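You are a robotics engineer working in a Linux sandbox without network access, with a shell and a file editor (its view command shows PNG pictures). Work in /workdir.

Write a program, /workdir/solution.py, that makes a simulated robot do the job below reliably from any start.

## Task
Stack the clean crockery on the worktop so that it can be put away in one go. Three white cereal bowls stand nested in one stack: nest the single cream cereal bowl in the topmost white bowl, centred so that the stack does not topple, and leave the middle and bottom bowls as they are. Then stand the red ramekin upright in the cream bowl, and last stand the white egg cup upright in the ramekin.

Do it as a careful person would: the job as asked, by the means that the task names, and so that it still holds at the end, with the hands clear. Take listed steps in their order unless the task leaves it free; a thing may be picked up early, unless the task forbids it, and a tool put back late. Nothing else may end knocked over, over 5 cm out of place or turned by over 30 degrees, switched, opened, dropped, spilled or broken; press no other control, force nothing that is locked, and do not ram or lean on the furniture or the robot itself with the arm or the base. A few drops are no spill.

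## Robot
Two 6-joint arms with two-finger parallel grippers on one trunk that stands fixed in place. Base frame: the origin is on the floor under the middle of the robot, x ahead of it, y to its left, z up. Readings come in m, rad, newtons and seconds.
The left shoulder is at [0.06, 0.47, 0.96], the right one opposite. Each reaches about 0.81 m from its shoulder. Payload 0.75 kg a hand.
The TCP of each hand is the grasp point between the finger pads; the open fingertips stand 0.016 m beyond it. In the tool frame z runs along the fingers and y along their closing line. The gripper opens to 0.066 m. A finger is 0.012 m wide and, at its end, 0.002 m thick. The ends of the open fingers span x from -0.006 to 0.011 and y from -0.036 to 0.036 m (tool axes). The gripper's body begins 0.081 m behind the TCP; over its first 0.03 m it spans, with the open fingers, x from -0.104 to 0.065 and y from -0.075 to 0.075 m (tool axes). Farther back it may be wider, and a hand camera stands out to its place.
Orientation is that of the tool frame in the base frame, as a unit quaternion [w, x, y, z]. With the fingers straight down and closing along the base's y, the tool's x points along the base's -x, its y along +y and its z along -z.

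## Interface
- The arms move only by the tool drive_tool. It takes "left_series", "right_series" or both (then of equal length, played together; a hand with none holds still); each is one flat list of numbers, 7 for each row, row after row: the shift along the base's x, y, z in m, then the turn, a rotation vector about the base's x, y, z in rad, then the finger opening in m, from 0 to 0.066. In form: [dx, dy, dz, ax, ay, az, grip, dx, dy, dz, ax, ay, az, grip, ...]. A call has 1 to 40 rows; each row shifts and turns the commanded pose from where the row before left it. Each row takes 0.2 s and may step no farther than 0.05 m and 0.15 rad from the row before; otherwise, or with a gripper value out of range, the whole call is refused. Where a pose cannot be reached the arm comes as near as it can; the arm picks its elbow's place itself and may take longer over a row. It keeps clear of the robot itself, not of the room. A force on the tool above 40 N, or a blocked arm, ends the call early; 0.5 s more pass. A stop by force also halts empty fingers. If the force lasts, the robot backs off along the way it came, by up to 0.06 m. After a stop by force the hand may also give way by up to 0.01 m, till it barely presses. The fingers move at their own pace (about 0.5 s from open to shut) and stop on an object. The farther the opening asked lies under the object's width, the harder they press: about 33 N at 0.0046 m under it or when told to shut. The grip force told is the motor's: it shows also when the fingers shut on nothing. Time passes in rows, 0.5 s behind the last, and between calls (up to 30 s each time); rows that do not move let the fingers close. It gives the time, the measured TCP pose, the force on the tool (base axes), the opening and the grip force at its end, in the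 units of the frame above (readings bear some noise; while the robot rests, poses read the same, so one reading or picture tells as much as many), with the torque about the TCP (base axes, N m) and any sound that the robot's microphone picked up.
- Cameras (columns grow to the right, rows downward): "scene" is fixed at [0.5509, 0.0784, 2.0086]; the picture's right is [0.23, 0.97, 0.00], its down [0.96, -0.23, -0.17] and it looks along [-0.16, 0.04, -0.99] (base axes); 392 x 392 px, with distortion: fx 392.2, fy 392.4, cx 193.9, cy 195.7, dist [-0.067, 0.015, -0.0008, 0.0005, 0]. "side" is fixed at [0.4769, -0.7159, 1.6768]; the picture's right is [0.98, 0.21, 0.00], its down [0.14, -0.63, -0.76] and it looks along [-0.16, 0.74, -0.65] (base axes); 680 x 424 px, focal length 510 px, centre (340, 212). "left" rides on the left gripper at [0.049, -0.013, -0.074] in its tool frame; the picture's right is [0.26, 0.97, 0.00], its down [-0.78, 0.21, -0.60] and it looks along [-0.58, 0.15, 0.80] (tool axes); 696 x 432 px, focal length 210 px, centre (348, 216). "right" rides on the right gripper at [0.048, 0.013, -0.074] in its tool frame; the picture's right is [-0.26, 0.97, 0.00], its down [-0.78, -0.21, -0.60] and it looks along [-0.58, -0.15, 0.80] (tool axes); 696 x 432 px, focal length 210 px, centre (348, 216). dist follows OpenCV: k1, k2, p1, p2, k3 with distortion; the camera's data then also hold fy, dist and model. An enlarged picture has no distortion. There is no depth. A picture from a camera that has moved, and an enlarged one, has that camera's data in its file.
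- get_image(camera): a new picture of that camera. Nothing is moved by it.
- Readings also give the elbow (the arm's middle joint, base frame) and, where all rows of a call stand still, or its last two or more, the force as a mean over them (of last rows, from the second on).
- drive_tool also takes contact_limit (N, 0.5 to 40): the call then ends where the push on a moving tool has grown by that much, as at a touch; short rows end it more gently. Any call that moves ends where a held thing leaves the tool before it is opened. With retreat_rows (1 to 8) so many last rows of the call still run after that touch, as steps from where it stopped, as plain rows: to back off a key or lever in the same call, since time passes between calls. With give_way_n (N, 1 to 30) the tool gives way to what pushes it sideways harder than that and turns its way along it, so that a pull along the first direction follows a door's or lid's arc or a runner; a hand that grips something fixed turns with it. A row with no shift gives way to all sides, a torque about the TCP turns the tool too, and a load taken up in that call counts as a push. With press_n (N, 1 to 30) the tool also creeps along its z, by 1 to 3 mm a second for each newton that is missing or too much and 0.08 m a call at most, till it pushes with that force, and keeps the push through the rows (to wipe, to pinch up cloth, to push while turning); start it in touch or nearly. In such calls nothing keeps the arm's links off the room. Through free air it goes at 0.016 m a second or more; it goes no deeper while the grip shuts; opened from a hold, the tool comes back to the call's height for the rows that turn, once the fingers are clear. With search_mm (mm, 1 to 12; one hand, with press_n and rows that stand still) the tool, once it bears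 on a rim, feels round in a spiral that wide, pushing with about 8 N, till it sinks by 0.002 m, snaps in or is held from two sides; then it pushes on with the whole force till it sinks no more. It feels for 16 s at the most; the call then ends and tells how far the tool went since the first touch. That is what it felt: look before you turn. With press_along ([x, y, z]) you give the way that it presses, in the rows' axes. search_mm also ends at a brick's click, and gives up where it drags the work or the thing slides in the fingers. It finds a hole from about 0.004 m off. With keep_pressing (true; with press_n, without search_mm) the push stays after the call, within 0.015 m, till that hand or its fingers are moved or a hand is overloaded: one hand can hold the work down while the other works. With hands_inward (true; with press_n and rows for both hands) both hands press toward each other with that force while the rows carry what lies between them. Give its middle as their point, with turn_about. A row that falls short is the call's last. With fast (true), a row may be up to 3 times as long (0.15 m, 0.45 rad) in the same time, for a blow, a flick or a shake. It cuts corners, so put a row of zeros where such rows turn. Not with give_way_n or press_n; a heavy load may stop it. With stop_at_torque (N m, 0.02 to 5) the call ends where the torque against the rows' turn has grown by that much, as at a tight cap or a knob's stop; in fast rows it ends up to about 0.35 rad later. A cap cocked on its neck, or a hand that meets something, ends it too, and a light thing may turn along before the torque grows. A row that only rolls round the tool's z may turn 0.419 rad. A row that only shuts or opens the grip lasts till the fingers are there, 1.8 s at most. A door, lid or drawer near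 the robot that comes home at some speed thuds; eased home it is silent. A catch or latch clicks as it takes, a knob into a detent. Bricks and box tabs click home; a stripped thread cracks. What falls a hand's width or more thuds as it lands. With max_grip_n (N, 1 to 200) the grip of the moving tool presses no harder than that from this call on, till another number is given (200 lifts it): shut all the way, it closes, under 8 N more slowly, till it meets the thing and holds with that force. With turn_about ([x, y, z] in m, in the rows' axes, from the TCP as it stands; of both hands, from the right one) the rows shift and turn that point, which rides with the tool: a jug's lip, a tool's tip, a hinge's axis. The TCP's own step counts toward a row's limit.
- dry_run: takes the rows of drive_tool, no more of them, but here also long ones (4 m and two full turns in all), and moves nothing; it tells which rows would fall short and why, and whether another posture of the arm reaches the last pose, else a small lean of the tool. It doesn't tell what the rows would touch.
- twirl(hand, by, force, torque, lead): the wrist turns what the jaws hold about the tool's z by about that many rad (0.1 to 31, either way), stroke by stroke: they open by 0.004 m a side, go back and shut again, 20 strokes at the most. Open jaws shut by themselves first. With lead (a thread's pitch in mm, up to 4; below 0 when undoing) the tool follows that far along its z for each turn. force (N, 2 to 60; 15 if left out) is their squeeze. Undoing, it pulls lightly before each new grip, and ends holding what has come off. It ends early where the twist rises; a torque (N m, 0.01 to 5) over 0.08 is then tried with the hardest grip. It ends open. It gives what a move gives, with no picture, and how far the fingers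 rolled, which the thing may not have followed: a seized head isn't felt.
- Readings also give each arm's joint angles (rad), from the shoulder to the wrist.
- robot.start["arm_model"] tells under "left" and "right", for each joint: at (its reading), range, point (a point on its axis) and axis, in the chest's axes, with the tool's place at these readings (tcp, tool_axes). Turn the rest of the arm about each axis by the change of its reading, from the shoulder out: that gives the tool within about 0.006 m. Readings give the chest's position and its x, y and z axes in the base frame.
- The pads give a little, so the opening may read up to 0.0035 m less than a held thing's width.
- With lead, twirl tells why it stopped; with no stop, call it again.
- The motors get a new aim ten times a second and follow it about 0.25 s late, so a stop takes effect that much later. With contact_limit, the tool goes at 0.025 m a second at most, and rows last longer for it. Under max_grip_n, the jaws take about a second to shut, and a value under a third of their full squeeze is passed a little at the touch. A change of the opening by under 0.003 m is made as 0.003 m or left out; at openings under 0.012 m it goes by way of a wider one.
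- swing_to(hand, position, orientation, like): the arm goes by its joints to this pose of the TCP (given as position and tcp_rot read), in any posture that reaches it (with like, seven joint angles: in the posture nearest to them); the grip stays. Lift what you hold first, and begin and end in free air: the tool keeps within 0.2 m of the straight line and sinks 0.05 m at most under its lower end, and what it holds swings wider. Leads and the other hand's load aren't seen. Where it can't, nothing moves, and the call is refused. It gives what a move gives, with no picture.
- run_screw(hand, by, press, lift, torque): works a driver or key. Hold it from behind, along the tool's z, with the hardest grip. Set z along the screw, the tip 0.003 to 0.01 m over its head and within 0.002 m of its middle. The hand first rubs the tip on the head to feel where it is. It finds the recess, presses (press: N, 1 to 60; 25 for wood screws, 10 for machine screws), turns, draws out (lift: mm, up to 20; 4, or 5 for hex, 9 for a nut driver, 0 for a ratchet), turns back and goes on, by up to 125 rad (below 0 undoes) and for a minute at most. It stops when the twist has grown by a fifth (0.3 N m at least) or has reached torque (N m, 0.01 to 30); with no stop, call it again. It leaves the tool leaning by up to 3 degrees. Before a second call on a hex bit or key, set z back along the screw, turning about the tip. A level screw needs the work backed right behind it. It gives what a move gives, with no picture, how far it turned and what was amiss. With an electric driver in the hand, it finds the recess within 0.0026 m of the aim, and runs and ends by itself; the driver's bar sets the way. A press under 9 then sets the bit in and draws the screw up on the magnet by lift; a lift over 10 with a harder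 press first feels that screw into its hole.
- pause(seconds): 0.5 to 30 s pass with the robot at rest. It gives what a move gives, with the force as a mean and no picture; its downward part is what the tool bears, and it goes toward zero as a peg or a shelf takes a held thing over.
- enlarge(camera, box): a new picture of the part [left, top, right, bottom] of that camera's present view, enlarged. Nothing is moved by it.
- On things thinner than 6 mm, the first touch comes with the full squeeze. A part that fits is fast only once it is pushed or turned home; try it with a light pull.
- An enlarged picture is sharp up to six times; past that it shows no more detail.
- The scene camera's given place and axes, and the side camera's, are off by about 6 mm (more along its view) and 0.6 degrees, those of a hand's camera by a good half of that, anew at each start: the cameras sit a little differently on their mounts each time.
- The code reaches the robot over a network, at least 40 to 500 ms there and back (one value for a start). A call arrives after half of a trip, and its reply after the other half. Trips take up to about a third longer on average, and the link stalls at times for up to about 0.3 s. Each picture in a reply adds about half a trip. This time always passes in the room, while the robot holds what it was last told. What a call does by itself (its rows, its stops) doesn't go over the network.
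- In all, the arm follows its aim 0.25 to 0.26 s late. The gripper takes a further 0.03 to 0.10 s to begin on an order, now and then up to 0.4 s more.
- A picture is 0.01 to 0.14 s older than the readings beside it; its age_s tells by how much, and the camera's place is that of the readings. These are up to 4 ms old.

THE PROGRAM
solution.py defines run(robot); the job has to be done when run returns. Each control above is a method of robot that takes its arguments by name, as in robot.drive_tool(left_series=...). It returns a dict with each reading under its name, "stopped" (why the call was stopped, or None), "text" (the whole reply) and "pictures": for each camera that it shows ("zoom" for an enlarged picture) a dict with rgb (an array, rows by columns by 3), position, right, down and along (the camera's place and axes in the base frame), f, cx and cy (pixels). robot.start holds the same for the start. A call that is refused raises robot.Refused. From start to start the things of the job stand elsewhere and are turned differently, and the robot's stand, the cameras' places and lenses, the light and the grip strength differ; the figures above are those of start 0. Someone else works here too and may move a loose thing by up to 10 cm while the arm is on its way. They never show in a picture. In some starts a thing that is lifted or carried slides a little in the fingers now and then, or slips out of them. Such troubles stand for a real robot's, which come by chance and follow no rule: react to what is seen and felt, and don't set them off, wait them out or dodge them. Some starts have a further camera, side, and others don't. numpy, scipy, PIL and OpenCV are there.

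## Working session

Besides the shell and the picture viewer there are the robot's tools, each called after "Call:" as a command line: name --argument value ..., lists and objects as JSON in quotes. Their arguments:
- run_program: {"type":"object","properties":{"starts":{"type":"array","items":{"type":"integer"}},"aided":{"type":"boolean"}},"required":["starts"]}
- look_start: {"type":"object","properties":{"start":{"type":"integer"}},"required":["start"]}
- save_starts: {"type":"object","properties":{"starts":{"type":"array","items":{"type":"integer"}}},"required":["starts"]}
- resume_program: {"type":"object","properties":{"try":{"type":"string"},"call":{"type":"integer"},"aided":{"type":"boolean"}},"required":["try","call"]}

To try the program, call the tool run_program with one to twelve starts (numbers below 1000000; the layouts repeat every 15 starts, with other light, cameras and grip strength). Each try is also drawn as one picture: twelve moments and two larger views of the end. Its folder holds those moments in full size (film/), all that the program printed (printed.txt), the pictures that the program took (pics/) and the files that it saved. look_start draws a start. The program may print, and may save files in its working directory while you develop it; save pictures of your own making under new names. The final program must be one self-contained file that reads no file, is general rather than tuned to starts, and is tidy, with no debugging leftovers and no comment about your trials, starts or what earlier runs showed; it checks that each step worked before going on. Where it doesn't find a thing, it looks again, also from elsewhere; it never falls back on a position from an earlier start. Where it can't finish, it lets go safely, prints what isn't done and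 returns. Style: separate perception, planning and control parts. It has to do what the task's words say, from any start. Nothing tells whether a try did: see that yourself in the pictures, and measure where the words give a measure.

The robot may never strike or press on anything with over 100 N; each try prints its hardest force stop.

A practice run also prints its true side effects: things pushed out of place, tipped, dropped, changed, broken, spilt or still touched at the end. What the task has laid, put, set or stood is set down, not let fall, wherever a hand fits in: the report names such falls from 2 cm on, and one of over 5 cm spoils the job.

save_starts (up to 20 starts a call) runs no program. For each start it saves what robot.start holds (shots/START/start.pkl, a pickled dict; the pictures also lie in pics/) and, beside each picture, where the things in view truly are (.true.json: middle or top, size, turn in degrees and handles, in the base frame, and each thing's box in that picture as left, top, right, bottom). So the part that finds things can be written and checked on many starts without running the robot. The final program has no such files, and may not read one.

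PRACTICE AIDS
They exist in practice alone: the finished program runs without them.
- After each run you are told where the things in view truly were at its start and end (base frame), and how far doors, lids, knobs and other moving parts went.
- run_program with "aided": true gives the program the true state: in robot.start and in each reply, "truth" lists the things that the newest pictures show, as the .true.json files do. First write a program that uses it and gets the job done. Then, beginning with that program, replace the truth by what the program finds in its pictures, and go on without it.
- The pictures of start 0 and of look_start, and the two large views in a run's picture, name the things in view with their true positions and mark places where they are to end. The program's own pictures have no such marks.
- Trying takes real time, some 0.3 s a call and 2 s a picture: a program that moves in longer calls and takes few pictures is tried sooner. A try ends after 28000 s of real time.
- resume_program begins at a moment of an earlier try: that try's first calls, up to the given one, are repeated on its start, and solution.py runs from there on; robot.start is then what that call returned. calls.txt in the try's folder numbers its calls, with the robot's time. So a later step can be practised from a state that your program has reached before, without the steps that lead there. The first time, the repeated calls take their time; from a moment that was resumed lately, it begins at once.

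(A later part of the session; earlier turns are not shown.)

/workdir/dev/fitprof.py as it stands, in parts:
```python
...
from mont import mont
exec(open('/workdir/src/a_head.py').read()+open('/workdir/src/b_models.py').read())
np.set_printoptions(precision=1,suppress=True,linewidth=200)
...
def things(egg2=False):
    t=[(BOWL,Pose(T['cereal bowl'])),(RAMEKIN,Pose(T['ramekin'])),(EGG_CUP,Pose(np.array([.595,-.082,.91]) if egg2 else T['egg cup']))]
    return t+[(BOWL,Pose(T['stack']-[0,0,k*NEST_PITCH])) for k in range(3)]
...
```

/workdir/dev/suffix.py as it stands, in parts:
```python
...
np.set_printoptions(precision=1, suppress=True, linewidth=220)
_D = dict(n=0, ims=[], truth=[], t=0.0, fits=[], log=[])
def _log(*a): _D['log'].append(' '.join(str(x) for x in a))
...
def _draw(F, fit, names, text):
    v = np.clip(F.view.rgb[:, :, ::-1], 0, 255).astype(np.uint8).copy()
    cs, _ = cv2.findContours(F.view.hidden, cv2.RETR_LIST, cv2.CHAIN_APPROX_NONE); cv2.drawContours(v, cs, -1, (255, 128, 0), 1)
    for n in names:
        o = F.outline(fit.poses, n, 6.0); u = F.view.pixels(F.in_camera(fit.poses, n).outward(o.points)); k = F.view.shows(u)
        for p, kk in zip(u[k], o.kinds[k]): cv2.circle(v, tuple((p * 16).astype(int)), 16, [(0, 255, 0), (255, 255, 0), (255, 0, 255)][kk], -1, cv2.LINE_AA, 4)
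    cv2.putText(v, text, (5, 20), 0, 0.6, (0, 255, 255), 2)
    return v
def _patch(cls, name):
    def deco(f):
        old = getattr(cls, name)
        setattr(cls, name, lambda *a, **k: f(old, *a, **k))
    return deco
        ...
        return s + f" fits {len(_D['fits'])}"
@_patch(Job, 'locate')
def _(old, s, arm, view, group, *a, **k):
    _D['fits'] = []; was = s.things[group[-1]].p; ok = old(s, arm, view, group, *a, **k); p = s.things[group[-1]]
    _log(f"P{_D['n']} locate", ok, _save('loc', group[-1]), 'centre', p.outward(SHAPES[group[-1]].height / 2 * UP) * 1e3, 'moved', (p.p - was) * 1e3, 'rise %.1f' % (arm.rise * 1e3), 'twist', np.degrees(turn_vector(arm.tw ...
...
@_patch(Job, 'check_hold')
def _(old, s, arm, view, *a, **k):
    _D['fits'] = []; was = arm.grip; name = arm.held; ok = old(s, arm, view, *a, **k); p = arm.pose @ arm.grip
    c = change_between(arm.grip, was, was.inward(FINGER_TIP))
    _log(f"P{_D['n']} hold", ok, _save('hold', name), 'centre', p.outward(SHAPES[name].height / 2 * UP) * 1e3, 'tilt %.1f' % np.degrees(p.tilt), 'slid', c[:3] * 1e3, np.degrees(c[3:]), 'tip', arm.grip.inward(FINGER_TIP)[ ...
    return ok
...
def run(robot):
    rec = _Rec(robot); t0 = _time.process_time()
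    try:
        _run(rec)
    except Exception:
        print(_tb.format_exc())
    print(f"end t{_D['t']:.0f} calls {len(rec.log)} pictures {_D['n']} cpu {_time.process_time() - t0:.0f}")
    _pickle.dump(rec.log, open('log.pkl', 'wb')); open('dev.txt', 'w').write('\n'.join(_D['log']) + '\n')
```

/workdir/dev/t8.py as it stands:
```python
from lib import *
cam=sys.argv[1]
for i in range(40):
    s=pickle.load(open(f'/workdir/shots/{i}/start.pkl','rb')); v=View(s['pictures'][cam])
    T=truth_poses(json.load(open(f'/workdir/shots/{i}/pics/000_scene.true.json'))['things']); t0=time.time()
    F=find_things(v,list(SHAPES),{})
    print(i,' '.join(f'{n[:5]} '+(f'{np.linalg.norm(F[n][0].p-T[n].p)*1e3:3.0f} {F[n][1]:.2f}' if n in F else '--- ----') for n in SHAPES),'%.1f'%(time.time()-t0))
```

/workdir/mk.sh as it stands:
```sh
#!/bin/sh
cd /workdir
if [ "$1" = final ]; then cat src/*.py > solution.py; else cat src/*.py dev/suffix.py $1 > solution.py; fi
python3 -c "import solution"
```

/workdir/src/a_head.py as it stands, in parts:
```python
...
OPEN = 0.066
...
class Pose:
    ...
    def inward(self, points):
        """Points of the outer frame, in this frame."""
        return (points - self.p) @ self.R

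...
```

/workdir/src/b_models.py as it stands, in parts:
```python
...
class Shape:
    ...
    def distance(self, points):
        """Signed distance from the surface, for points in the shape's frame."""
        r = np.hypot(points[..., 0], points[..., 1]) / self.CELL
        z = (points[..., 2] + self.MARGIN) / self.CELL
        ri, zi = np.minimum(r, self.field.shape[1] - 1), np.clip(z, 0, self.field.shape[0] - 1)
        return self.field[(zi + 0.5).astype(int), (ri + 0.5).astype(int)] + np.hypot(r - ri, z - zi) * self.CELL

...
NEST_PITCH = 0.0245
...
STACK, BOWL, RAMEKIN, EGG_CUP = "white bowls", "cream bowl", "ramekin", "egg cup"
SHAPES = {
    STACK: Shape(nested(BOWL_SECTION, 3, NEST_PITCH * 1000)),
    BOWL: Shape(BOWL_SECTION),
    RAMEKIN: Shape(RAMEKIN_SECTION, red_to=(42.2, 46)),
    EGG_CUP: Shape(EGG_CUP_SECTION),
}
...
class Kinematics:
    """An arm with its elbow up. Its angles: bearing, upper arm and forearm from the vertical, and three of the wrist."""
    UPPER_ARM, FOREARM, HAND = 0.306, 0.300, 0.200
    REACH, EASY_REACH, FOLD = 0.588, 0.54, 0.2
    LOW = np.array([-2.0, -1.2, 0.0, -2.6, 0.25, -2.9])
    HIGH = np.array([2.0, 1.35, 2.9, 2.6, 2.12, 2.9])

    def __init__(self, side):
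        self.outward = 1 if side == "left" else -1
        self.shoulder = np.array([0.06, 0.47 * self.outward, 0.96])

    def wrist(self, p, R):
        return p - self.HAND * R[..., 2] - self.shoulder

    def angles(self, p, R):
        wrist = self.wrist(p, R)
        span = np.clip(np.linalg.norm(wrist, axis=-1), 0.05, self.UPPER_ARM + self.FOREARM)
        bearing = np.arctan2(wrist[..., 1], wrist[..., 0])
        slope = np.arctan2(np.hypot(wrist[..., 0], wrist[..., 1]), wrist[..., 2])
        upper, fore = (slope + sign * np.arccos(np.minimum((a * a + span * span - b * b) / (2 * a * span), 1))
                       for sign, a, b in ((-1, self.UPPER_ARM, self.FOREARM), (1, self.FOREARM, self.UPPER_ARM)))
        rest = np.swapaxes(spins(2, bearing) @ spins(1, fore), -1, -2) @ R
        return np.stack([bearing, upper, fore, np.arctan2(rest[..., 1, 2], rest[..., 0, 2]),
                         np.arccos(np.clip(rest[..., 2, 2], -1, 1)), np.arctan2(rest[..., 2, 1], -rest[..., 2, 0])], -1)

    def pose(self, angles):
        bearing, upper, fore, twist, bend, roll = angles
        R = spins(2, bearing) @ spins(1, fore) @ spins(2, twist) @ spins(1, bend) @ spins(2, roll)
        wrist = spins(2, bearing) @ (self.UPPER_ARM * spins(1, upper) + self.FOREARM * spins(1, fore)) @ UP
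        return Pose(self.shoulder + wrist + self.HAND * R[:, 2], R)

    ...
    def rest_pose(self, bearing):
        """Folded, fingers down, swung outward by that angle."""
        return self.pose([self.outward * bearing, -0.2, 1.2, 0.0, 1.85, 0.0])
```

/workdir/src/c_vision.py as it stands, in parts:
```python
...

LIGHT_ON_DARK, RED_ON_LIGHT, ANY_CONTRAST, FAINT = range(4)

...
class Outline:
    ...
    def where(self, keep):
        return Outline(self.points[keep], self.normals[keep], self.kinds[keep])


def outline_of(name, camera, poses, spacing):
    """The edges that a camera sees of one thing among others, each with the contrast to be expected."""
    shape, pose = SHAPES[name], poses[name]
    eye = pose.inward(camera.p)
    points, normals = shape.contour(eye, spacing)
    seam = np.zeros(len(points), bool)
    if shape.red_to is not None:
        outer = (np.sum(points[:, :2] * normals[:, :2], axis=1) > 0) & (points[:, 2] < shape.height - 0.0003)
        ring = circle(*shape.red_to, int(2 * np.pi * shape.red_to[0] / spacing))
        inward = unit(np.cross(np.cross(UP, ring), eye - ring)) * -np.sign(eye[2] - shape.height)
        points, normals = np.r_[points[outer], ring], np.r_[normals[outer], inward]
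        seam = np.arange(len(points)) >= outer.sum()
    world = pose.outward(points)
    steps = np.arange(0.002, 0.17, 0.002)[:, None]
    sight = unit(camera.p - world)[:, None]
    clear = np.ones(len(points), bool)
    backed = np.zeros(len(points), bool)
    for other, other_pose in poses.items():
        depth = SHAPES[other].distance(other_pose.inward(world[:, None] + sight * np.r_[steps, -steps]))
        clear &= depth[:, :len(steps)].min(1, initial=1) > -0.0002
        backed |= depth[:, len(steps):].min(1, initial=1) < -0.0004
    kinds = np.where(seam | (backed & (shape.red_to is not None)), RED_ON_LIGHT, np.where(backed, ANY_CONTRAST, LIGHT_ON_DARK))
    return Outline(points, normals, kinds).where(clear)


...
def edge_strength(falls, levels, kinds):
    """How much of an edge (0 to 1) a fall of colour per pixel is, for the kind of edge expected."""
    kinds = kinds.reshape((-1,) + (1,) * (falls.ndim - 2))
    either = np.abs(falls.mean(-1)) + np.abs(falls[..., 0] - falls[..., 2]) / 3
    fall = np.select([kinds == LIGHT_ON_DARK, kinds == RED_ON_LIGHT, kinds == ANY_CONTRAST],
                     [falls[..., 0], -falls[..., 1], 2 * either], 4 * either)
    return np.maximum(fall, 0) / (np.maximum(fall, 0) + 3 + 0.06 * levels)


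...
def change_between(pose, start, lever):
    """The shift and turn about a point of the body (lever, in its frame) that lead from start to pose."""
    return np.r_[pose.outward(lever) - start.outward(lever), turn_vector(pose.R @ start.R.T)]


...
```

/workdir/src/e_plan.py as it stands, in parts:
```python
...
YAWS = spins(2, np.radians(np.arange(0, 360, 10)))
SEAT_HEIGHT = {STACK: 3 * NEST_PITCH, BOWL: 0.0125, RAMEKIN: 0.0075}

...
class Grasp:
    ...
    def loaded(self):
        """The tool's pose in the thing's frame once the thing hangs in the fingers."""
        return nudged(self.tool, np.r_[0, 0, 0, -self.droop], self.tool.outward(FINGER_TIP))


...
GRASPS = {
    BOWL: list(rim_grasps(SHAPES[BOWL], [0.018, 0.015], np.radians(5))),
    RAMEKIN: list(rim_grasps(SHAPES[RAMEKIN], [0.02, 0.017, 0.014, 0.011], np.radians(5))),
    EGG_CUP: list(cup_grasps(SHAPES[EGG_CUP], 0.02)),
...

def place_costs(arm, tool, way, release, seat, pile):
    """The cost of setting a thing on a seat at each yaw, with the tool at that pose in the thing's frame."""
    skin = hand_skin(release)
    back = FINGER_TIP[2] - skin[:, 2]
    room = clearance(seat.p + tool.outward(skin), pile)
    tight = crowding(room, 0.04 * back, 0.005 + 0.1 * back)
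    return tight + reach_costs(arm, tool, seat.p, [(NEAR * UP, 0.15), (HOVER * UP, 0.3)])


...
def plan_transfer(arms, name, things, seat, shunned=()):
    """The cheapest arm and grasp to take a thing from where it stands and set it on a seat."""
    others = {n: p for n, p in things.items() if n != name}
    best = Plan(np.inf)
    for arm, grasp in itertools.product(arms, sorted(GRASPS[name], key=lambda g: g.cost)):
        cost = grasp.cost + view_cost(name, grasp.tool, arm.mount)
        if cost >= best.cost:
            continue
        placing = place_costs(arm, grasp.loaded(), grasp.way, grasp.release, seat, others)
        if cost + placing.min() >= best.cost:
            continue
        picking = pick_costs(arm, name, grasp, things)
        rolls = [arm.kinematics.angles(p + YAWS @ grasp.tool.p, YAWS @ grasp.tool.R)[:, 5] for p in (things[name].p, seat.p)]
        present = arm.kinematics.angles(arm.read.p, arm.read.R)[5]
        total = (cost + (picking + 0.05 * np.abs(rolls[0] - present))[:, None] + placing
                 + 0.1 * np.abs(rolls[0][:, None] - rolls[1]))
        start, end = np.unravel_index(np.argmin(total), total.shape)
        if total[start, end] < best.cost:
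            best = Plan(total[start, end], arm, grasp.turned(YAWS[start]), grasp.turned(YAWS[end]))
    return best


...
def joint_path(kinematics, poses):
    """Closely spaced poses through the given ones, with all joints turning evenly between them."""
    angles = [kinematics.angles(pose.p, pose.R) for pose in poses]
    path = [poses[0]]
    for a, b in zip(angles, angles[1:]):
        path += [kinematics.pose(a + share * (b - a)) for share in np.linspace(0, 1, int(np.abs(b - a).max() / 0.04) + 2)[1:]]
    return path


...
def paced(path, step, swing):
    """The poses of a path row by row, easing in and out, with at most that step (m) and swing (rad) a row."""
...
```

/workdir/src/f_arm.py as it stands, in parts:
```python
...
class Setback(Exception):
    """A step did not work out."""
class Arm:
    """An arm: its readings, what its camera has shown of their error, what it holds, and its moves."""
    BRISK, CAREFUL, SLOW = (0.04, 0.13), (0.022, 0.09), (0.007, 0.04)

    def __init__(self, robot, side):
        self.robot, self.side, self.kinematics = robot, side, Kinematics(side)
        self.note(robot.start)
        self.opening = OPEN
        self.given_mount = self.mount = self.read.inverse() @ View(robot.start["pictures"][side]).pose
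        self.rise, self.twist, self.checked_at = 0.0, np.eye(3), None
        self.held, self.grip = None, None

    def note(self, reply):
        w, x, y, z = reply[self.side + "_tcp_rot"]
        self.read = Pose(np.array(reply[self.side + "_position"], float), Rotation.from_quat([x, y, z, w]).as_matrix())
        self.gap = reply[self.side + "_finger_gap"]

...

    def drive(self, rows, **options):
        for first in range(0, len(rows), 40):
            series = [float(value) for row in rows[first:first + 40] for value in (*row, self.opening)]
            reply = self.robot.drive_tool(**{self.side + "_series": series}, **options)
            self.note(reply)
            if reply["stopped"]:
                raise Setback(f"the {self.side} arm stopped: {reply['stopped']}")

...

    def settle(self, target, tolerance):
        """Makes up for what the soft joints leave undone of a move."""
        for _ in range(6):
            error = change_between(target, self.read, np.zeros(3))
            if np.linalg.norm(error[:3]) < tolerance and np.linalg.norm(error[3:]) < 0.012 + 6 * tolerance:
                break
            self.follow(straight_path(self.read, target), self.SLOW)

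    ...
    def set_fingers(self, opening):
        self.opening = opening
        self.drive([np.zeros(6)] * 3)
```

View /workdir/pics/v.png

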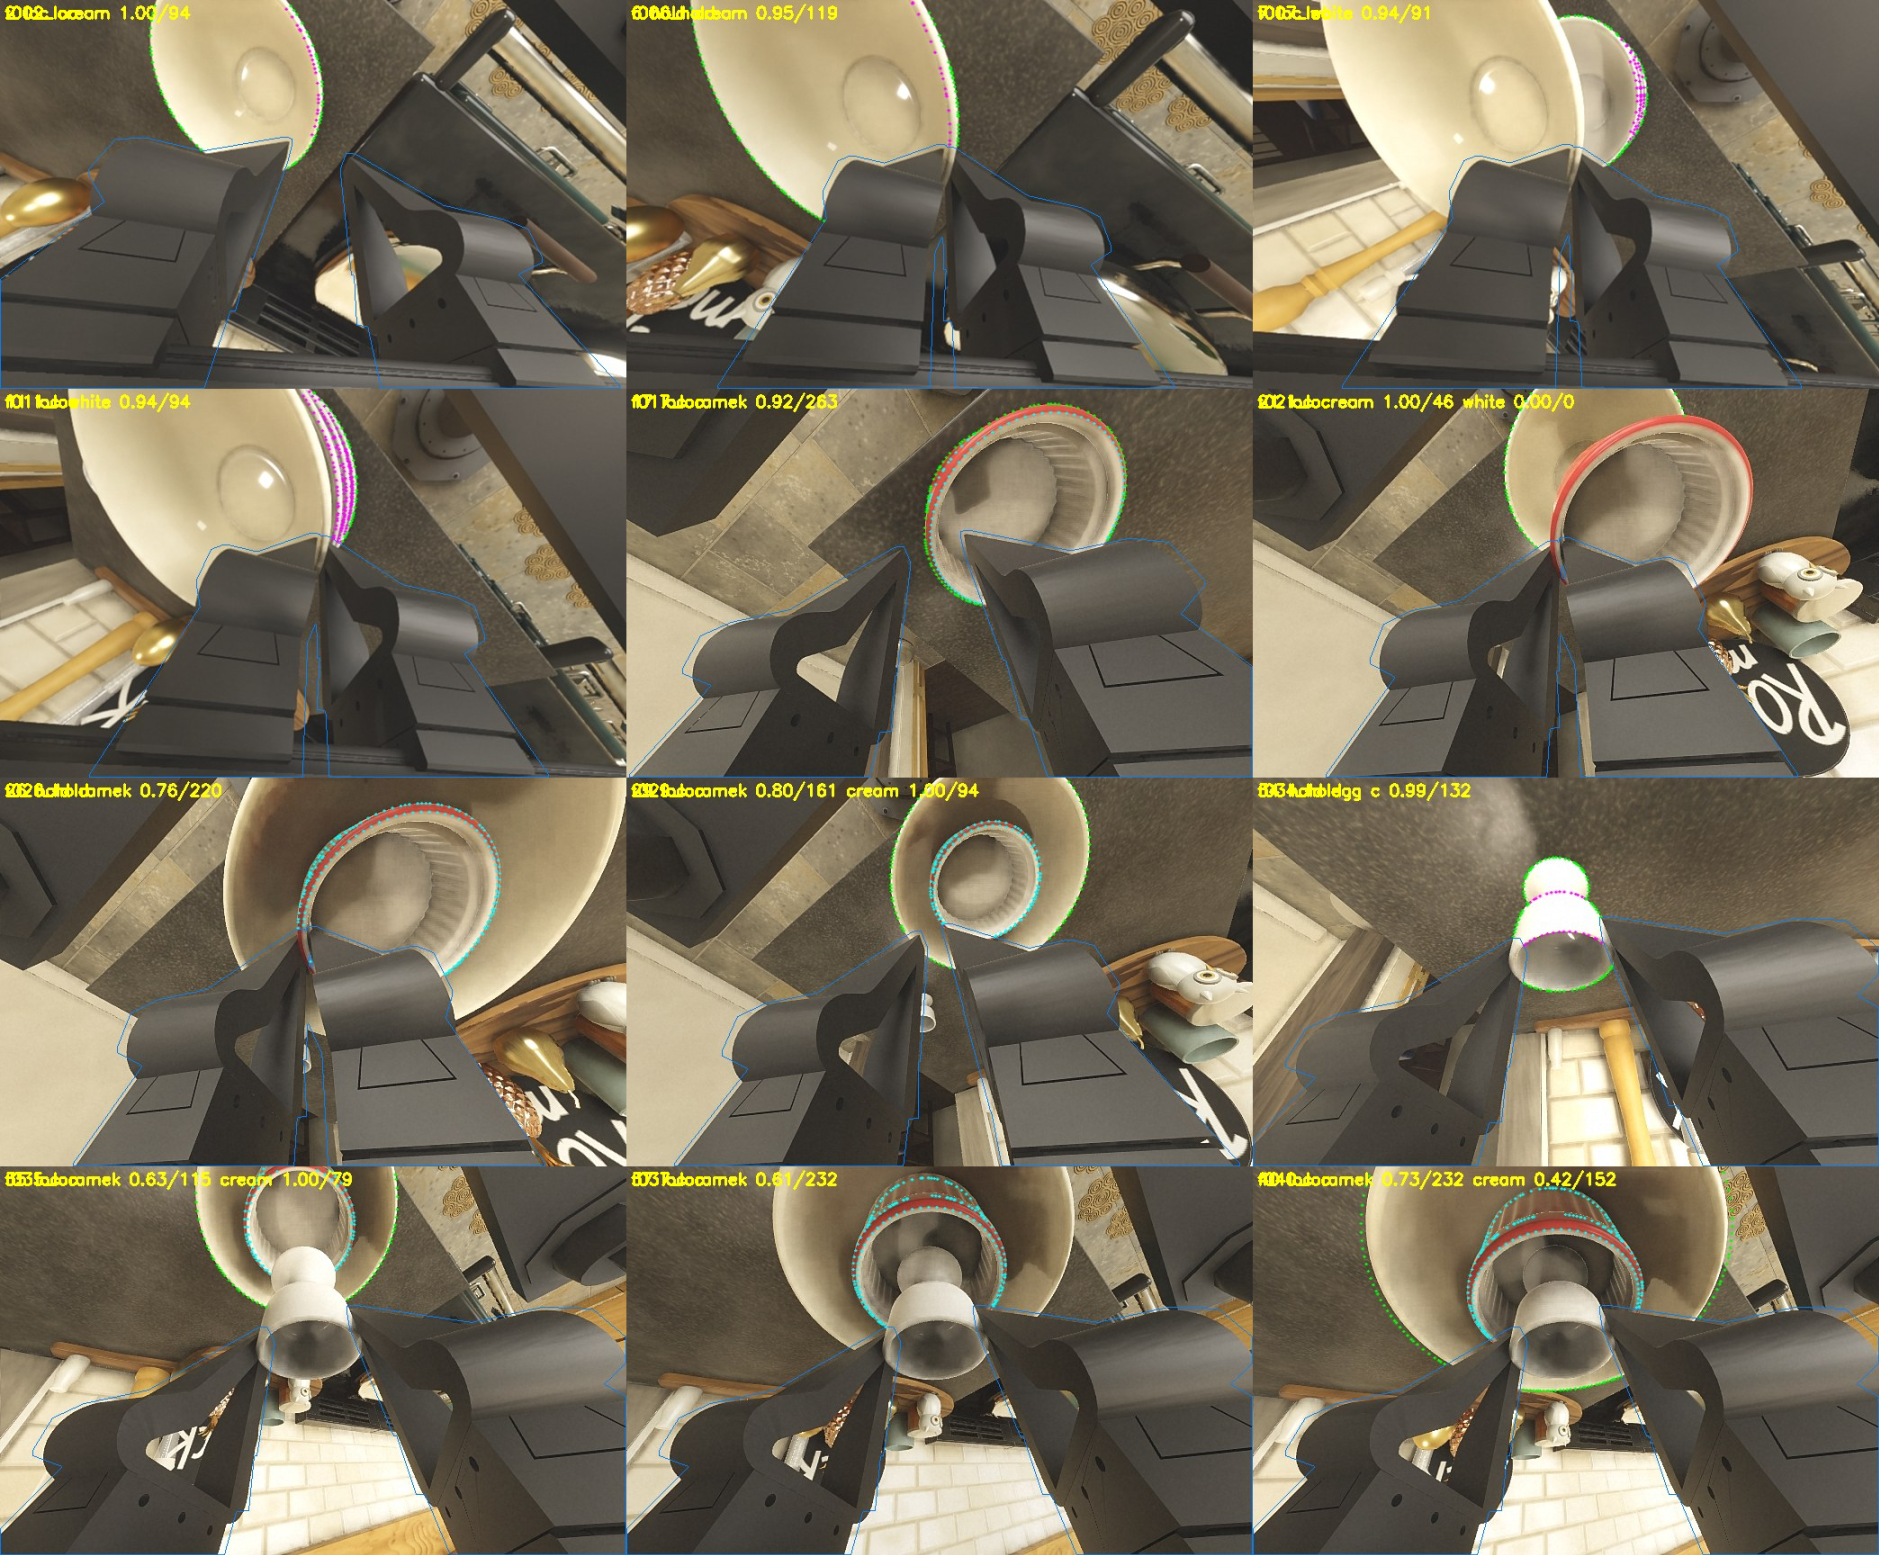

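```bash
cd /workdir; python3 - <<'E'
s=open('src/b_models.py').read()
s=s.replace('Its angles: bearing, upper arm and forearm from the vertical, and three of the wrist.','Its angles: bearing, upper arm from the vertical, elbow, and three of the wrist.')
s=s.replace('''[-2.0, -1.2, 0.0, -2.6, 0.25, -2.9]''','''[-2.0, -1.2, 0.0, -2.6, 0.25, -2.9]''').replace('[2.0, 1.35, 2.9, 2.6, 2.12, 2.9]','[2.0, 1.35, 2.7, 2.6, 2.12, 2.9]')
s=s.replace('np.stack([bearing, upper, fore, np.arctan2','np.stack([bearing, upper, fore - upper, np.arctan2')
s=s.replace('''        bearing, upper, fore, twist, bend, roll = angles
''','''        bearing, upper, elbow, twist, bend, roll = angles
        fore = upper + elbow
''')
s=s.replace('-0.2, 1.2, 0.0, 1.85','-0.2, 1.4, 0.0, 1.85')
s=s.replace('''    def pose(self, angles):''','''    def angles_at(self, pose):
        return self.angles(pose.p, pose.R)

    def pose(self, angles):''')
open('src/b_models.py','w').write(s)

s=open('src/e_plan.py').read()
s=s.replace('{STACK: 3 * NEST_PITCH, BOWL: 0.0125, RAMEKIN: 0.0075}','{STACK: 3 * NEST_PITCH, BOWL: 0.0155, RAMEKIN: 0.008}')
s=s.replace('[0.02, 0.017, 0.014, 0.011], np.radians(5)','[0.02, 0.017, 0.014, 0.011], np.radians(-2)').replace('[0.018, 0.015], np.radians(5)','[0.018, 0.015], np.radians(4.5)')
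s=s.replace('kinematics.angles(pose.p, pose.R) for','kinematics.angles_at(pose) for').replace('arm.kinematics.angles(arm.read.p, arm.read.R)[5]','arm.kinematics.angles_at(arm.read)[5]')
s=s.replace('''def place_costs(arm, tool, way, release, seat, pile):''','''def place_costs(arm, tool, release, seat, pile):''').replace('grasp.loaded(), grasp.way, grasp.release','grasp.loaded(), grasp.release')
open('src/e_plan.py','w').write(s)

s=open('src/f_arm.py').read()
s=s.replace('''(0.007, 0.04)
''','''(0.007, 0.04)
    SLACK = np.radians([0.05, 1.0, 0.55, 0.15, 0.4, 0.15])
    NEGLIGIBLE = np.radians([0.05, 0.08, 0.15, 0.3, 0.3, 0.4])
''')
s=s.replace('''        self.opening = OPEN
''','''        self.opening, self.command, self.last_sense = OPEN, self.read, np.zeros(6)
''')
a=s.index('    def drive(');b=s.index('    def settle(')
s=s[:a]+'''    def drive(self, commands):
        """Leads the commanded pose through these poses."""
        rows = []
        for command in commands:
            change = change_between(command, self.command, np.zeros(3))
            parts = int(max(np.linalg.norm(change[:3]) / 0.049, np.linalg.norm(change[3:]) / 0.148)) + 1
            rows += [[*change / parts, self.opening]] * parts
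            self.command = command
        for first in range(0, len(rows), 40):
            reply = self.robot.drive_tool(**{self.side + "_series": np.ravel(rows[first:first + 40]).tolist()})
            self.note(reply)
            if reply["stopped"]:
                self.command, self.last_sense = self.read, np.zeros(6)
                raise Setback(f"the {self.side} arm stopped: {reply['stopped']}")

    def follow(self, path, pace):
        """Follows a path from the present reading. Before a joint reverses, the command takes up its slack."""
        angles = [self.kinematics.angles_at(pose) for pose in paced(path, *pace)]
        lead = self.kinematics.angles_at(self.command) - angles[0]
        reached, commands = angles[0], []
        for present, coming in zip(angles, angles[1:] + angles[-1:]):
            turning = np.abs(coming - reached) > self.NEGLIGIBLE
            sense = np.where(turning, np.sign(coming - reached), self.last_sense)
            commands.append(self.kinematics.pose(present + lead + (sense - self.last_sense) * self.SLACK))
            lead, self.last_sense = lead + (sense - self.last_sense) * self.SLACK, sense
            reached = np.where(turning, coming, reached)
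        self.drive(commands + commands[-1:])

'''+s[b:]
s=s.replace('self.drive([np.zeros(6)] * 3)','self.drive([self.command] * 3)')
open('src/f_arm.py','w').write(s)

s=open('src/c_vision.py').read()
s=s.replace('LIGHT_ON_DARK, RED_ON_LIGHT, ANY_CONTRAST, FAINT','LIGHT_ON_DARK, RED, ANY_CONTRAST, FAINT')
s=s.replace('''    backed = np.zeros(len(points), bool)
    for other, other_pose in poses.items():
        depth = SHAPES[other].distance(other_pose.inward(world[:, None] + sight * np.r_[steps, -steps]))
        clear &= depth[:, :len(steps)].min(1, initial=1) > -0.0002
        backed |= depth[:, len(steps):].min(1, initial=1) < -0.0004
    kinds = np.where(seam | (backed & (shape.red_to is not None)), RED_ON_LIGHT, np.where(backed, ANY_CONTRAST, LIGHT_ON_DARK))
''','''    backed = np.zeros(len(points), bool)
    for other, other_pose in poses.items():
        depth = SHAPES[other].distance(other_pose.inward(world[:, None] + sight * np.r_[steps, -steps]))
        clear &= depth[:, :len(steps)].min(1, initial=1) > -0.0002
        if other == name or shape.red_to is None:
            backed |= depth[:, len(steps):].min(1, initial=1) < -0.0004
    kinds = np.where(backed & ~seam, ANY_CONTRAST, LIGHT_ON_DARK if shape.red_to is None else RED)
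''')
s=s.replace('''kinds == RED_ON_LIGHT, kinds == ANY_CONTRAST],
                     [falls[..., 0], -falls[..., 1], 2 * either]''','''kinds == RED, kinds == ANY_CONTRAST],
                     [falls[..., 0], 1.5 * (falls[..., 0] - falls[..., 1]), 2 * either]''')
open('src/c_vision.py','w').write(s)

s=open('dev/suffix.py').read()
s=s.replace("fits=[], log=[])","fits=[], log=[], cases=[], moves=[])")
s=s.replace('''@_patch(Job, 'locate')
def _(old, s, arm, view, group, *a, **k):
''','''def _case(kind, s, arm, a):
    st = {k: ((v.p, v.R) if isinstance(v, Pose) else v) for k, v in vars(arm).items() if k in ('side', 'read', 'gap', 'mount', 'rise', 'twist', 'checked_at', 'held', 'grip')}
    _D['cases'].append((kind, _D['n'], _D['call'], st, {n: (p.p, p.R) for n, p in s.things.items()}, list(s.pile), [list(x) if isinstance(x, list) else x for x in a]))
@_patch(Arm, 'follow')
def _(old, s, path, pace):
    K = s.kinematics; a = K.angles_at(path[0]); b = K.angles_at(path[-1]); s0 = s.last_sense
    old(s, path, pace)
    _D['moves'].append((s.side, s.held, a, b, K.angles_at(s.read), s0, s.last_sense, K.angles_at(s.command), path[-1].p - path[0].p, s.read.p - path[-1].p))
    _D['log'][-1] = _D['log'][-1].split(' d ')[0] + f" want {(path[-1].p - path[0].p) * 1e3} miss {(s.read.p - path[-1].p) * 1e3} " + _D['log'][-1].split('->')[1]
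@_patch(Job, 'locate')
def _(old, s, arm, view, group, *a, **k):
    _case('locate', s, arm, (group,) + a)
''')
s=s.replace('''def _(old, s, arm, view, *a, **k):
''','''def _(old, s, arm, view, *a, **k):
    _case('check_hold', s, arm, a)
''')
s=s.replace("    _pickle.dump(rec.log,","    _pickle.dump((_D['cases'], _D['moves']), open('cases.pkl', 'wb')); _pickle.dump(rec.log,")
s=s.replace("    cv2.putText(v, text, (5, 20)","    cv2.putText(v, text, (5, 425)")
open('dev/suffix.py','w').write(s)
E
./mk.sh; cd dev; python3 t7.py | grep ramek;  python3 t8.py scene > /tmp/a & python3 t8.py side > /tmp/b; wait; paste /tmp/a /tmp/b | grep -e '---' -e ' [0-9][0-9][0-9] '; cat /tmp/a /tmp/b | sed 's/.*ramek *[0-9]* //;s/ egg.*//' | sort | tr '\n' ' '
```

```text
0 ramek r cost 4.8 depth 14 skew +20 span 0.403 0.575 [-0.11  0.85  0.54] [-0.17  1.43  0.63] room 29 6 0.2s
1 ramek r cost 0.4 depth 20 skew -0 span 0.325 0.502 [0.06 1.15 0.45] [0.02 1.54 0.85] room 25 8 0.1s
2 ramek r cost 0.6 depth 20 skew -0 span 0.453 0.515 [0.05 1.24 0.52] [0.01 1.56 1.11] room 25 8 0.1s
3 ramek r cost 5.3 depth 14 skew +20 span 0.352 0.581 [-0.05  0.8   0.38] [-0.16  1.46  0.6 ] room 29 6 0.2s
4 ramek r cost 0.7 depth 20 skew -0 span 0.325 0.523 [-0.06  1.15 -0.55] [-0.01  1.58 -1.3 ] room 25 8 0.1s
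5 ramek r cost 3.4 depth 14 skew +20 span 0.325 0.558 [-0.06  0.8   0.39] [-0.13  1.35  0.53] room 29 6 0.2s
6 ramek r cost 0.4 depth 20 skew -0 span 0.352 0.505 [0.05 1.15 0.57] [0.01 1.54 1.06] room 25 8 0.1s
7 ramek r cost 5.3 depth 14 skew +20 span 0.350 0.580 [-0.06  0.8   0.39] [-0.17  1.46  0.64] room 29 6 0.2s
8 ramek r cost 6.4 depth 11 skew +30 span 0.317 0.563 [0.01 0.58 0.19] [-0.13  1.16  0.39] room 30 4 0.2s
9 ramek r cost 0.2 depth 20 skew -0 span 0.332 0.485 [ 0.06  1.18 -0.03] [ 0.03  1.54 -0.08] room 25 8 0.1s
10 ramek r cost 0.6 depth 20 skew -0 span 0.370 0.516 [0.05 1.15 0.56] [0.01 1.56 1.28] room 25 8 0.1s
11 ramek r cost 10.5 depth 11 skew -30 span 0.495 0.582 [-0.48  1.54 -0.87] [-0.25  1.28 -2.5 ] room 31 2 0.2s
12 ramek r cost 3.1 depth 14 skew +20 span 0.330 0.550 [-0.03  0.8   0.31] [-0.16  1.34  0.61] room 29 6 0.2s
13 ramek r cost 0.4 depth 20 skew -0 span 0.364 0.504 [0.06 1.15 0.49] [0.02 1.55 0.85] room 25 8 0.1s
14 ramek r cost 0.4 depth 20 skew -0 span 0.417 0.504 [0.06 1.2  0.4 ] [0.02 1.55 0.78] room 25 8 0.1s
20 white   3 0.90 cream   4 0.98 ramek   7 0.70 egg c   4 0.96 2.7	20 white --- ---- cream --- ---- ramek   7 0.94 egg c   7 0.99 2.5
33 white   5 0.92 cream  10 0.98 ramek   7 0.69 egg c   3 0.98 2.3	33 white --- ---- cream --- ---- ramek  10 0.81 egg c  12 0.96 2.4
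34 white  14 0.83 cream  14 0.79 ramek --- ---- egg c  12 0.91 2.3	34 white   4 0.96 cream   5 0.97 ramek   4 0.77 egg c   4 0.98 2.4
--- ---- 0.53 0.61 0.61 0.63 0.63 0.63 0.63 0.64 0.65 0.65 0.65 0.65 0.66 0.66 0.68 0.68 0.69 0.69 0.69 0.69 0.70 0.72 0.72 0.72 0.72 0.72 0.73 0.73 0.73 0.73 0.73 0.74 0.74 0.74 0.75 0.75 0.75 0.76 0.77 0.77 0.78 0.78 0.78 0.78 0.78 0.79 0.79 0.79 0.79 0.80 0.81 0.81 0.81 0.83 0.83 0.84 0.84 0.84 0.85 0.85 0.86 0.86 0.86 0.87 0.88 0.88 0.88 0.89 0.89 0.90 0.91 0.92 0.92 0.93 0.93 0.94 0.94 0.95 0.96 
```

Call:
run_program --starts '[0,1,2,5,6,8]' --aided true

```text
start 0: the program ran to its end; ended at 91 s after 69 calls; force stops 0; side effects: none; picture: runs/006_start0/film.png
truly, at the start (base frame, m): cereal bowl middle [0.433, 0.213, 0.944], turned -107.0 degrees; cereal bowl top [0.39, 0.02, 0.967], turned -90.0 degrees; ramekin middle [0.35, -0.132, 0.933], turned -156.0 degrees; bowl top [0.433, 0.213, 0.918], turned -107.0 degrees; egg cup middle [0.585, -0.216, 0.941], turned 155.0 degrees; ramekin top [0.35, -0.132, 0.918], turned -156.0 degrees; right hotplate lid middle [0.567, 0.575, 0.904], turned to -0.0 degrees (shut 0.0, open 88.0)
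truly, at the end (base frame, m): cereal bowl middle [0.39, 0.02, 1.018], turned -110.0 degrees; cereal bowl top [0.39, 0.02, 0.967], turned -90.0 degrees; ramekin middle [0.376, -0.218, 0.933], turned -155.0 degrees; bowl top [0.39, 0.02, 0.992], turned -110.0 degrees; egg cup middle [0.585, -0.216, 0.941], turned 155.0 degrees; ramekin top [0.376, -0.218, 0.918], turned -155.0 degrees; cereal bowl middle [0.39, 0.02, 0.993], turned -90.0 degrees; cereal bowl middle [0.39, 0.02, 0.969], turned -90.0 degrees; cereal bowl middle [0.39, 0.02, 0.944], turned -90.0 degrees; right hotplate lid middle [0.567, 0.575, 0.904], turned to -0.0 degrees (shut 0.0, open 88.0); gold egg ornament middle [0.772, -0.097, 0.982], turned -90.0 degrees; gold pear ornament middle [0.728, 0.043, 0.986], turned -90.0 degrees
truly, parts that move: right hotplate lid turns from 0 (shut) to 88 (open) degrees: -0 at the start, -0 to -0 on the way, -0 at the end
t5 PICK cream bowl left cost 0.3 depth 18 skew 0
t83 PICK ramekin right cost 5.2 depth 14 skew 20
Traceback (most recent call last):
  File "solution.py", line 1286, in run
    _run(rec)
    ~~~~^^^^^
  File "solution.py", line 1198, in run
    Job(robot).do()
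    ~~~~~~~~~~~~~^^
  File "solution.py", line 1191, in do
    self.pick(plan, name, seat)
    ~~~~~~~~~^^^^^^^^^^^^^^^^^^
  File "solution.py", line 1239, in <lambda>
    setattr(cls, name, lambda *a, **k: f(old, *a, **k))
                                       ~^^^^^^^^^^^^^^
  File "solution.py", line 1279, in _
    return old(s, plan, name, *a, **k)
  File "solution.py", line 1134, in pick
    raise Setback(f"the {name} is not where it was")
<run_path>.Setback: the ramekin is not where it was

end t91 calls 70 pictures 20 cpu 8

start 1: the program ran to its end; ended at 34 s after 19 calls; force stops 0; side effects: none; picture: runs/006_start1/film.png
truly, at the start (base frame, m): cereal bowl middle [0.456, 0.029, 0.944], turned -73.0 degrees; cereal bowl top [0.39, -0.164, 0.967], turned -90.0 degrees; ramekin middle [0.335, -0.385, 0.933], turned 156.0 degrees; bowl top [0.456, 0.029, 0.918], turned -73.0 degrees; egg cup middle [0.528, -0.273, 0.941], turned -173.0 degrees; ramekin top [0.335, -0.385, 0.918], turned 156.0 degrees; cereal bowl middle [0.39, -0.164, 0.993], turned -90.0 degrees; cereal bowl middle [0.39, -0.164, 0.969], turned -90.0 degrees; cereal bowl middle [0.39, -0.164, 0.944], turned -90.0 degrees; right hotplate lid middle [0.567, 0.525, 0.904], turned to -0.0 degrees (shut 0.0, open 88.0)
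truly, at the end (base frame, m): cereal bowl middle [0.35, 0.04, 0.946], turned -73.0 degrees; cereal bowl top [0.39, -0.164, 0.967], turned -90.0 degrees; ramekin middle [0.335, -0.385, 0.933], turned 156.0 degrees; bowl top [0.351, 0.041, 0.92], turned -73.0 degrees; egg cup middle [0.528, -0.273, 0.941], turned -173.0 degrees; ramekin top [0.335, -0.385, 0.918], turned 156.0 degrees; cereal bowl middle [0.39, -0.164, 0.993], turned -90.0 degrees; cereal bowl middle [0.39, -0.164, 0.969], turned -90.0 degrees; cereal bowl middle [0.39, -0.164, 0.944], turned -90.0 degrees; white china owl middle [0.686, 0.103, 0.978], turned -110.0 degrees; gold pear ornament middle [0.728, -0.007, 0.986], turned -90.0 degrees; right hotplate lid middle [0.567, 0.525, 0.904], turned to -0.0 degrees (shut 0.0, open 88.0); marble salt pot lid middle [0.759, 0.135, 1.003], turned -90.0 degrees; copper salt pot middle [0.759, 0.135, 0.966], turned -90.0 degrees; right unit top drawer middle [0.503, -0.147, 0.753], slid to 0.0 (shut 0.0, open 0.42)
truly, parts that move: right hotplate lid turns from 0 (shut) to 88 (open) degrees: -0 at the start, -0 to -0 on the way, -0 at the end; right unit top drawer slides from 0 (shut) to 420 (open) mm: 0 at the start, 0 to 0 on the way, 0 at the end
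t6 PICK cream bowl right cost 2.3 depth 18 skew 20
Traceback (most recent call last):
  File "solution.py", line 1286, in run
    _run(rec)
    ~~~~^^^^^
  File "solution.py", line 1198, in run
    Job(robot).do()
    ~~~~~~~~~~~~~^^
  File "solution.py", line 1192, in do
    self.place(plan, name)
    ~~~~~~~~~~^^^^^^^^^^^^
  File "solution.py", line 1157, in place
    arm.travel(goal(HOVER + 0.01), self.things)
    ~~~~~~~~~~^^^^^^^^^^^^^^^^^^^^^^^^^^^^^^^^^
  File "solution.py", line 1045, in travel
    self.follow(path, self.CAREFUL if self.held else self.BRISK)
    ~~~~~~~~~~~^^^^^^^^^^^^^^^^^^^^^^^^^^^^^^^^^^^^^^^^^^^^^^^^^
  File "solution.py", line 1239, in <lambda>
    setattr(cls, name, lambda *a, **k: f(old, *a, **k))
                                       ~^^^^^^^^^^^^^^
  File "solution.py", line 1259, in _
    old(s, path, pace)
    ~~~^^^^^^^^^^^^^^^
  File "solution.py", line 1023, in follow
    self.drive(commands + commands[-1:])
    ~~~~~~~~~~^^^^^^^^^^^^^^^^^^^^^^^^^^
  File "solution.py", line 1010, in drive
    raise Setback(f"the {self.side} arm stopped: {reply['stopped']}")
<run_path>.Setback: the right arm stopped: stopped in row 10 (right hand): the held thing left the tool; the commanded pose is now the measured one

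end t34 calls 20 pictures 6 cpu 5

start 2: the program ran to its end; ended at 242 s after 158 calls; force stops 0; side effects: none; picture: runs/006_start2/film.png
truly, at the start (base frame, m): cereal bowl middle [0.469, 0.066, 0.944], turned -102.0 degrees; cereal bowl top [0.44, -0.19, 0.967], turned -90.0 degrees; ramekin middle [0.478, -0.34, 0.933], turned 101.0 degrees; bowl top [0.469, 0.066, 0.918], turned -102.0 degrees; egg cup middle [0.622, -0.258, 0.941], turned 96.0 degrees; ramekin top [0.478, -0.34, 0.918], turned 101.0 degrees; cereal bowl middle [0.44, -0.19, 0.993], turned -90.0 degrees; cereal bowl middle [0.44, -0.19, 0.969], turned -90.0 degrees; cereal bowl middle [0.44, -0.19, 0.944], turned -90.0 degrees; right hotplate lid middle [0.617, 0.575, 0.904], turned to -0.0 degrees (shut 0.0, open 88.0)
truly, at the end (base frame, m): cereal bowl middle [0.441, -0.191, 1.018], turned -122.0 degrees; cereal bowl top [0.44, -0.19, 0.967], turned -90.0 degrees; ramekin middle [0.44, -0.192, 1.022], turned 86.0 degrees; bowl top [0.441, -0.191, 0.992], turned -122.0 degrees; egg cup middle [0.445, -0.188, 1.038], turned 113.0 degrees; ramekin top [0.44, -0.192, 1.007], turned 86.0 degrees; cereal bowl middle [0.44, -0.19, 0.993], turned -90.0 degrees; right hotplate lid middle [0.617, 0.575, 0.904], turned to -0.0 degrees (shut 0.0, open 88.0); cereal bowl middle [0.44, -0.19, 0.969], turned -90.0 degrees; cereal bowl middle [0.44, -0.19, 0.944], turned -90.0 degrees
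truly, parts that move: right hotplate lid turns from 0 (shut) to 88 (open) degrees: -0 at the start, -0 to -0 on the way, -0 at the end; right unit top drawer slides from 0 (shut) to 420 (open) mm: 0 at the start, 0 to 0 on the way, 0 at the end; salt mill head turns from 0 (shut) to 360 (open) degrees: 0 at the start, 0 to 0 on the way, 0 at the end
t7 PICK cream bowl right cost 2.5 depth 15 skew -30
t93 PICK ramekin right cost 0.7 depth 20 skew -0
t148 PICK egg cup right cost 1.7 depth 17 skew -40
end t242 calls 159 pictures 49 cpu 16

start 5: the program ran to its end; ended at 190 s after 139 calls; force stops 0; side effects: none; picture: runs/006_start5/film.png
truly, at the start (base frame, m): cereal bowl middle [0.472, 0.166, 0.944], turned 4.0 degrees; cereal bowl top [0.423, -0.03, 0.967], turned -90.0 degrees; ramekin middle [0.349, -0.268, 0.933], turned 63.0 degrees; bowl top [0.472, 0.166, 0.918], turned 4.0 degrees; egg cup middle [0.606, -0.161, 0.941], turned 97.0 degrees; ramekin top [0.349, -0.268, 0.918], turned 63.0 degrees; right hotplate lid middle [0.567, 0.625, 0.904], turned to -0.0 degrees (shut 0.0, open 88.0)
truly, at the end (base frame, m): cereal bowl middle [0.423, -0.028, 1.018], turned 7.0 degrees; cereal bowl top [0.423, -0.03, 0.967], turned -90.0 degrees; ramekin middle [0.423, -0.027, 1.022], turned 68.0 degrees; bowl top [0.423, -0.028, 0.992], turned 7.0 degrees; egg cup middle [0.424, -0.031, 1.038], turned 118.0 degrees; ramekin top [0.422, -0.026, 1.007], turned 68.0 degrees; right hotplate lid middle [0.567, 0.625, 0.904], turned to -0.0 degrees (shut 0.0, open 88.0)
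truly, parts that move: right hotplate lid turns from 0 (shut) to 88 (open) degrees: -0 at the start, -0 to -0 on the way, -0 at the end; salt mill head turns from 0 (shut) to 360 (open) degrees: 0 at the start, 0 to 0 on the way, 0 at the end
t5 PICK cream bowl left cost 0.9 depth 18 skew 0
t68 PICK ramekin right cost 3.7 depth 17 skew 20
t142 PICK egg cup right cost 1.6 depth 17 skew 40
end t190 calls 140 pictures 42 cpu 17

start 6: the program ran to its end; ended at 189 s after 143 calls; force stops 0; side effects: none; picture: runs/006_start6/film.png
truly, at the start (base frame, m): cereal bowl middle [0.498, -0.007, 0.944], turned 139.0 degrees; cereal bowl top [0.44, -0.212, 0.967], turned -90.0 degrees; ramekin middle [0.379, -0.402, 0.933], turned 175.0 degrees; bowl top [0.498, -0.007, 0.918], turned 139.0 degrees; egg cup middle [0.487, -0.392, 0.941], turned -129.0 degrees; ramekin top [0.379, -0.402, 0.918], turned 175.0 degrees; cereal bowl middle [0.44, -0.212, 0.993], turned -90.0 degrees; cereal bowl middle [0.44, -0.212, 0.969], turned -90.0 degrees; cereal bowl middle [0.44, -0.212, 0.944], turned -90.0 degrees; right hotplate lid middle [0.617, 0.575, 0.904], turned to -0.0 degrees (shut 0.0, open 88.0)
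truly, at the end (base frame, m): cereal bowl middle [0.44, -0.213, 1.018], turned 128.0 degrees; cereal bowl top [0.44, -0.212, 0.967], turned -90.0 degrees; ramekin middle [0.44, -0.214, 1.022], turned -177.0 degrees; bowl top [0.44, -0.213, 0.992], turned 128.0 degrees; egg cup middle [0.439, -0.21, 1.038], turned -109.0 degrees; ramekin top [0.441, -0.214, 1.007], turned -177.0 degrees; cereal bowl middle [0.44, -0.212, 0.993], turned -90.0 degrees; cereal bowl middle [0.44, -0.212, 0.969], turned -90.0 degrees; right hotplate lid middle [0.617, 0.575, 0.904], turned to -0.0 degrees (shut 0.0, open 88.0); cereal bowl middle [0.44, -0.212, 0.944], turned -90.0 degrees
truly, parts that move: right hotplate lid turns from 0 (shut) to 88 (open) degrees: -0 at the start, -0 to -0 on the way, -0 at the end; right unit top drawer slides from 0 (shut) to 420 (open) mm: 0 at the start, 0 to 0 on the way, 0 at the end
t6 PICK cream bowl right cost 1.4 depth 18 skew -10
t52 PICK ramekin right cost 0.5 depth 20 skew -0
t140 PICK egg cup right cost 0.2 depth 19 skew 20
end t189 calls 144 pictures 45 cpu 17

start 8: the program ran to its end; ended at 225 s after 174 calls; force stops 0; side effects: none; picture: runs/006_start8/film.png
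truly, at the start (base frame, m): cereal bowl middle [0.523, 0.262, 0.944], turned 25.0 degrees; cereal bowl top [0.35, 0.07, 0.967], turned -90.0 degrees; ramekin middle [0.323, -0.197, 0.933], turned -52.0 degrees; bowl top [0.523, 0.262, 0.918], turned 25.0 degrees; egg cup middle [0.442, -0.067, 0.941], turned -172.0 degrees; ramekin top [0.323, -0.197, 0.918], turned -52.0 degrees; cereal bowl middle [0.35, 0.07, 0.993], turned -90.0 degrees; cereal bowl middle [0.35, 0.07, 0.969], turned -90.0 degrees; right hotplate lid middle [0.567, 0.725, 0.904], turned to -0.0 degrees (shut 0.0, open 88.0)
truly, at the end (base frame, m): cereal bowl middle [0.352, 0.071, 1.018], turned -6.0 degrees; cereal bowl top [0.35, 0.07, 0.967], turned -90.0 degrees; ramekin middle [0.352, 0.071, 1.022], turned -38.0 degrees; bowl top [0.352, 0.071, 0.992], turned -6.0 degrees; egg cup middle [0.351, 0.071, 1.038], turned -163.0 degrees; ramekin top [0.352, 0.07, 1.007], turned -38.0 degrees; right hotplate lid middle [0.567, 0.725, 0.904], turned to -0.0 degrees (shut 0.0, open 88.0)
truly, parts that move: right hotplate lid turns from 0 (shut) to 88 (open) degrees: -0 at the start, -0 to -0 on the way, -0 at the end; right unit top drawer slides from 0 (shut) to 420 (open) mm: 0 at the start, 0 to 0 on the way, 0 at the end; salt mill head turns from 0 (shut) to 360 (open) degrees: 0 at the start, 0 to 0 on the way, 0 at the end; right unit middle drawer slides from 0 (shut) to 420 (open) mm: 0 at the start, 0 to 0 on the way, 0 at the end
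t5 PICK cream bowl left cost 0.1 depth 18 skew -0
t90 PICK ramekin right cost 6.6 depth 11 skew 30
t170 PICK egg cup right cost 3.3 depth 16 skew 45
end t225 calls 175 pictures 47 cpu 18
```

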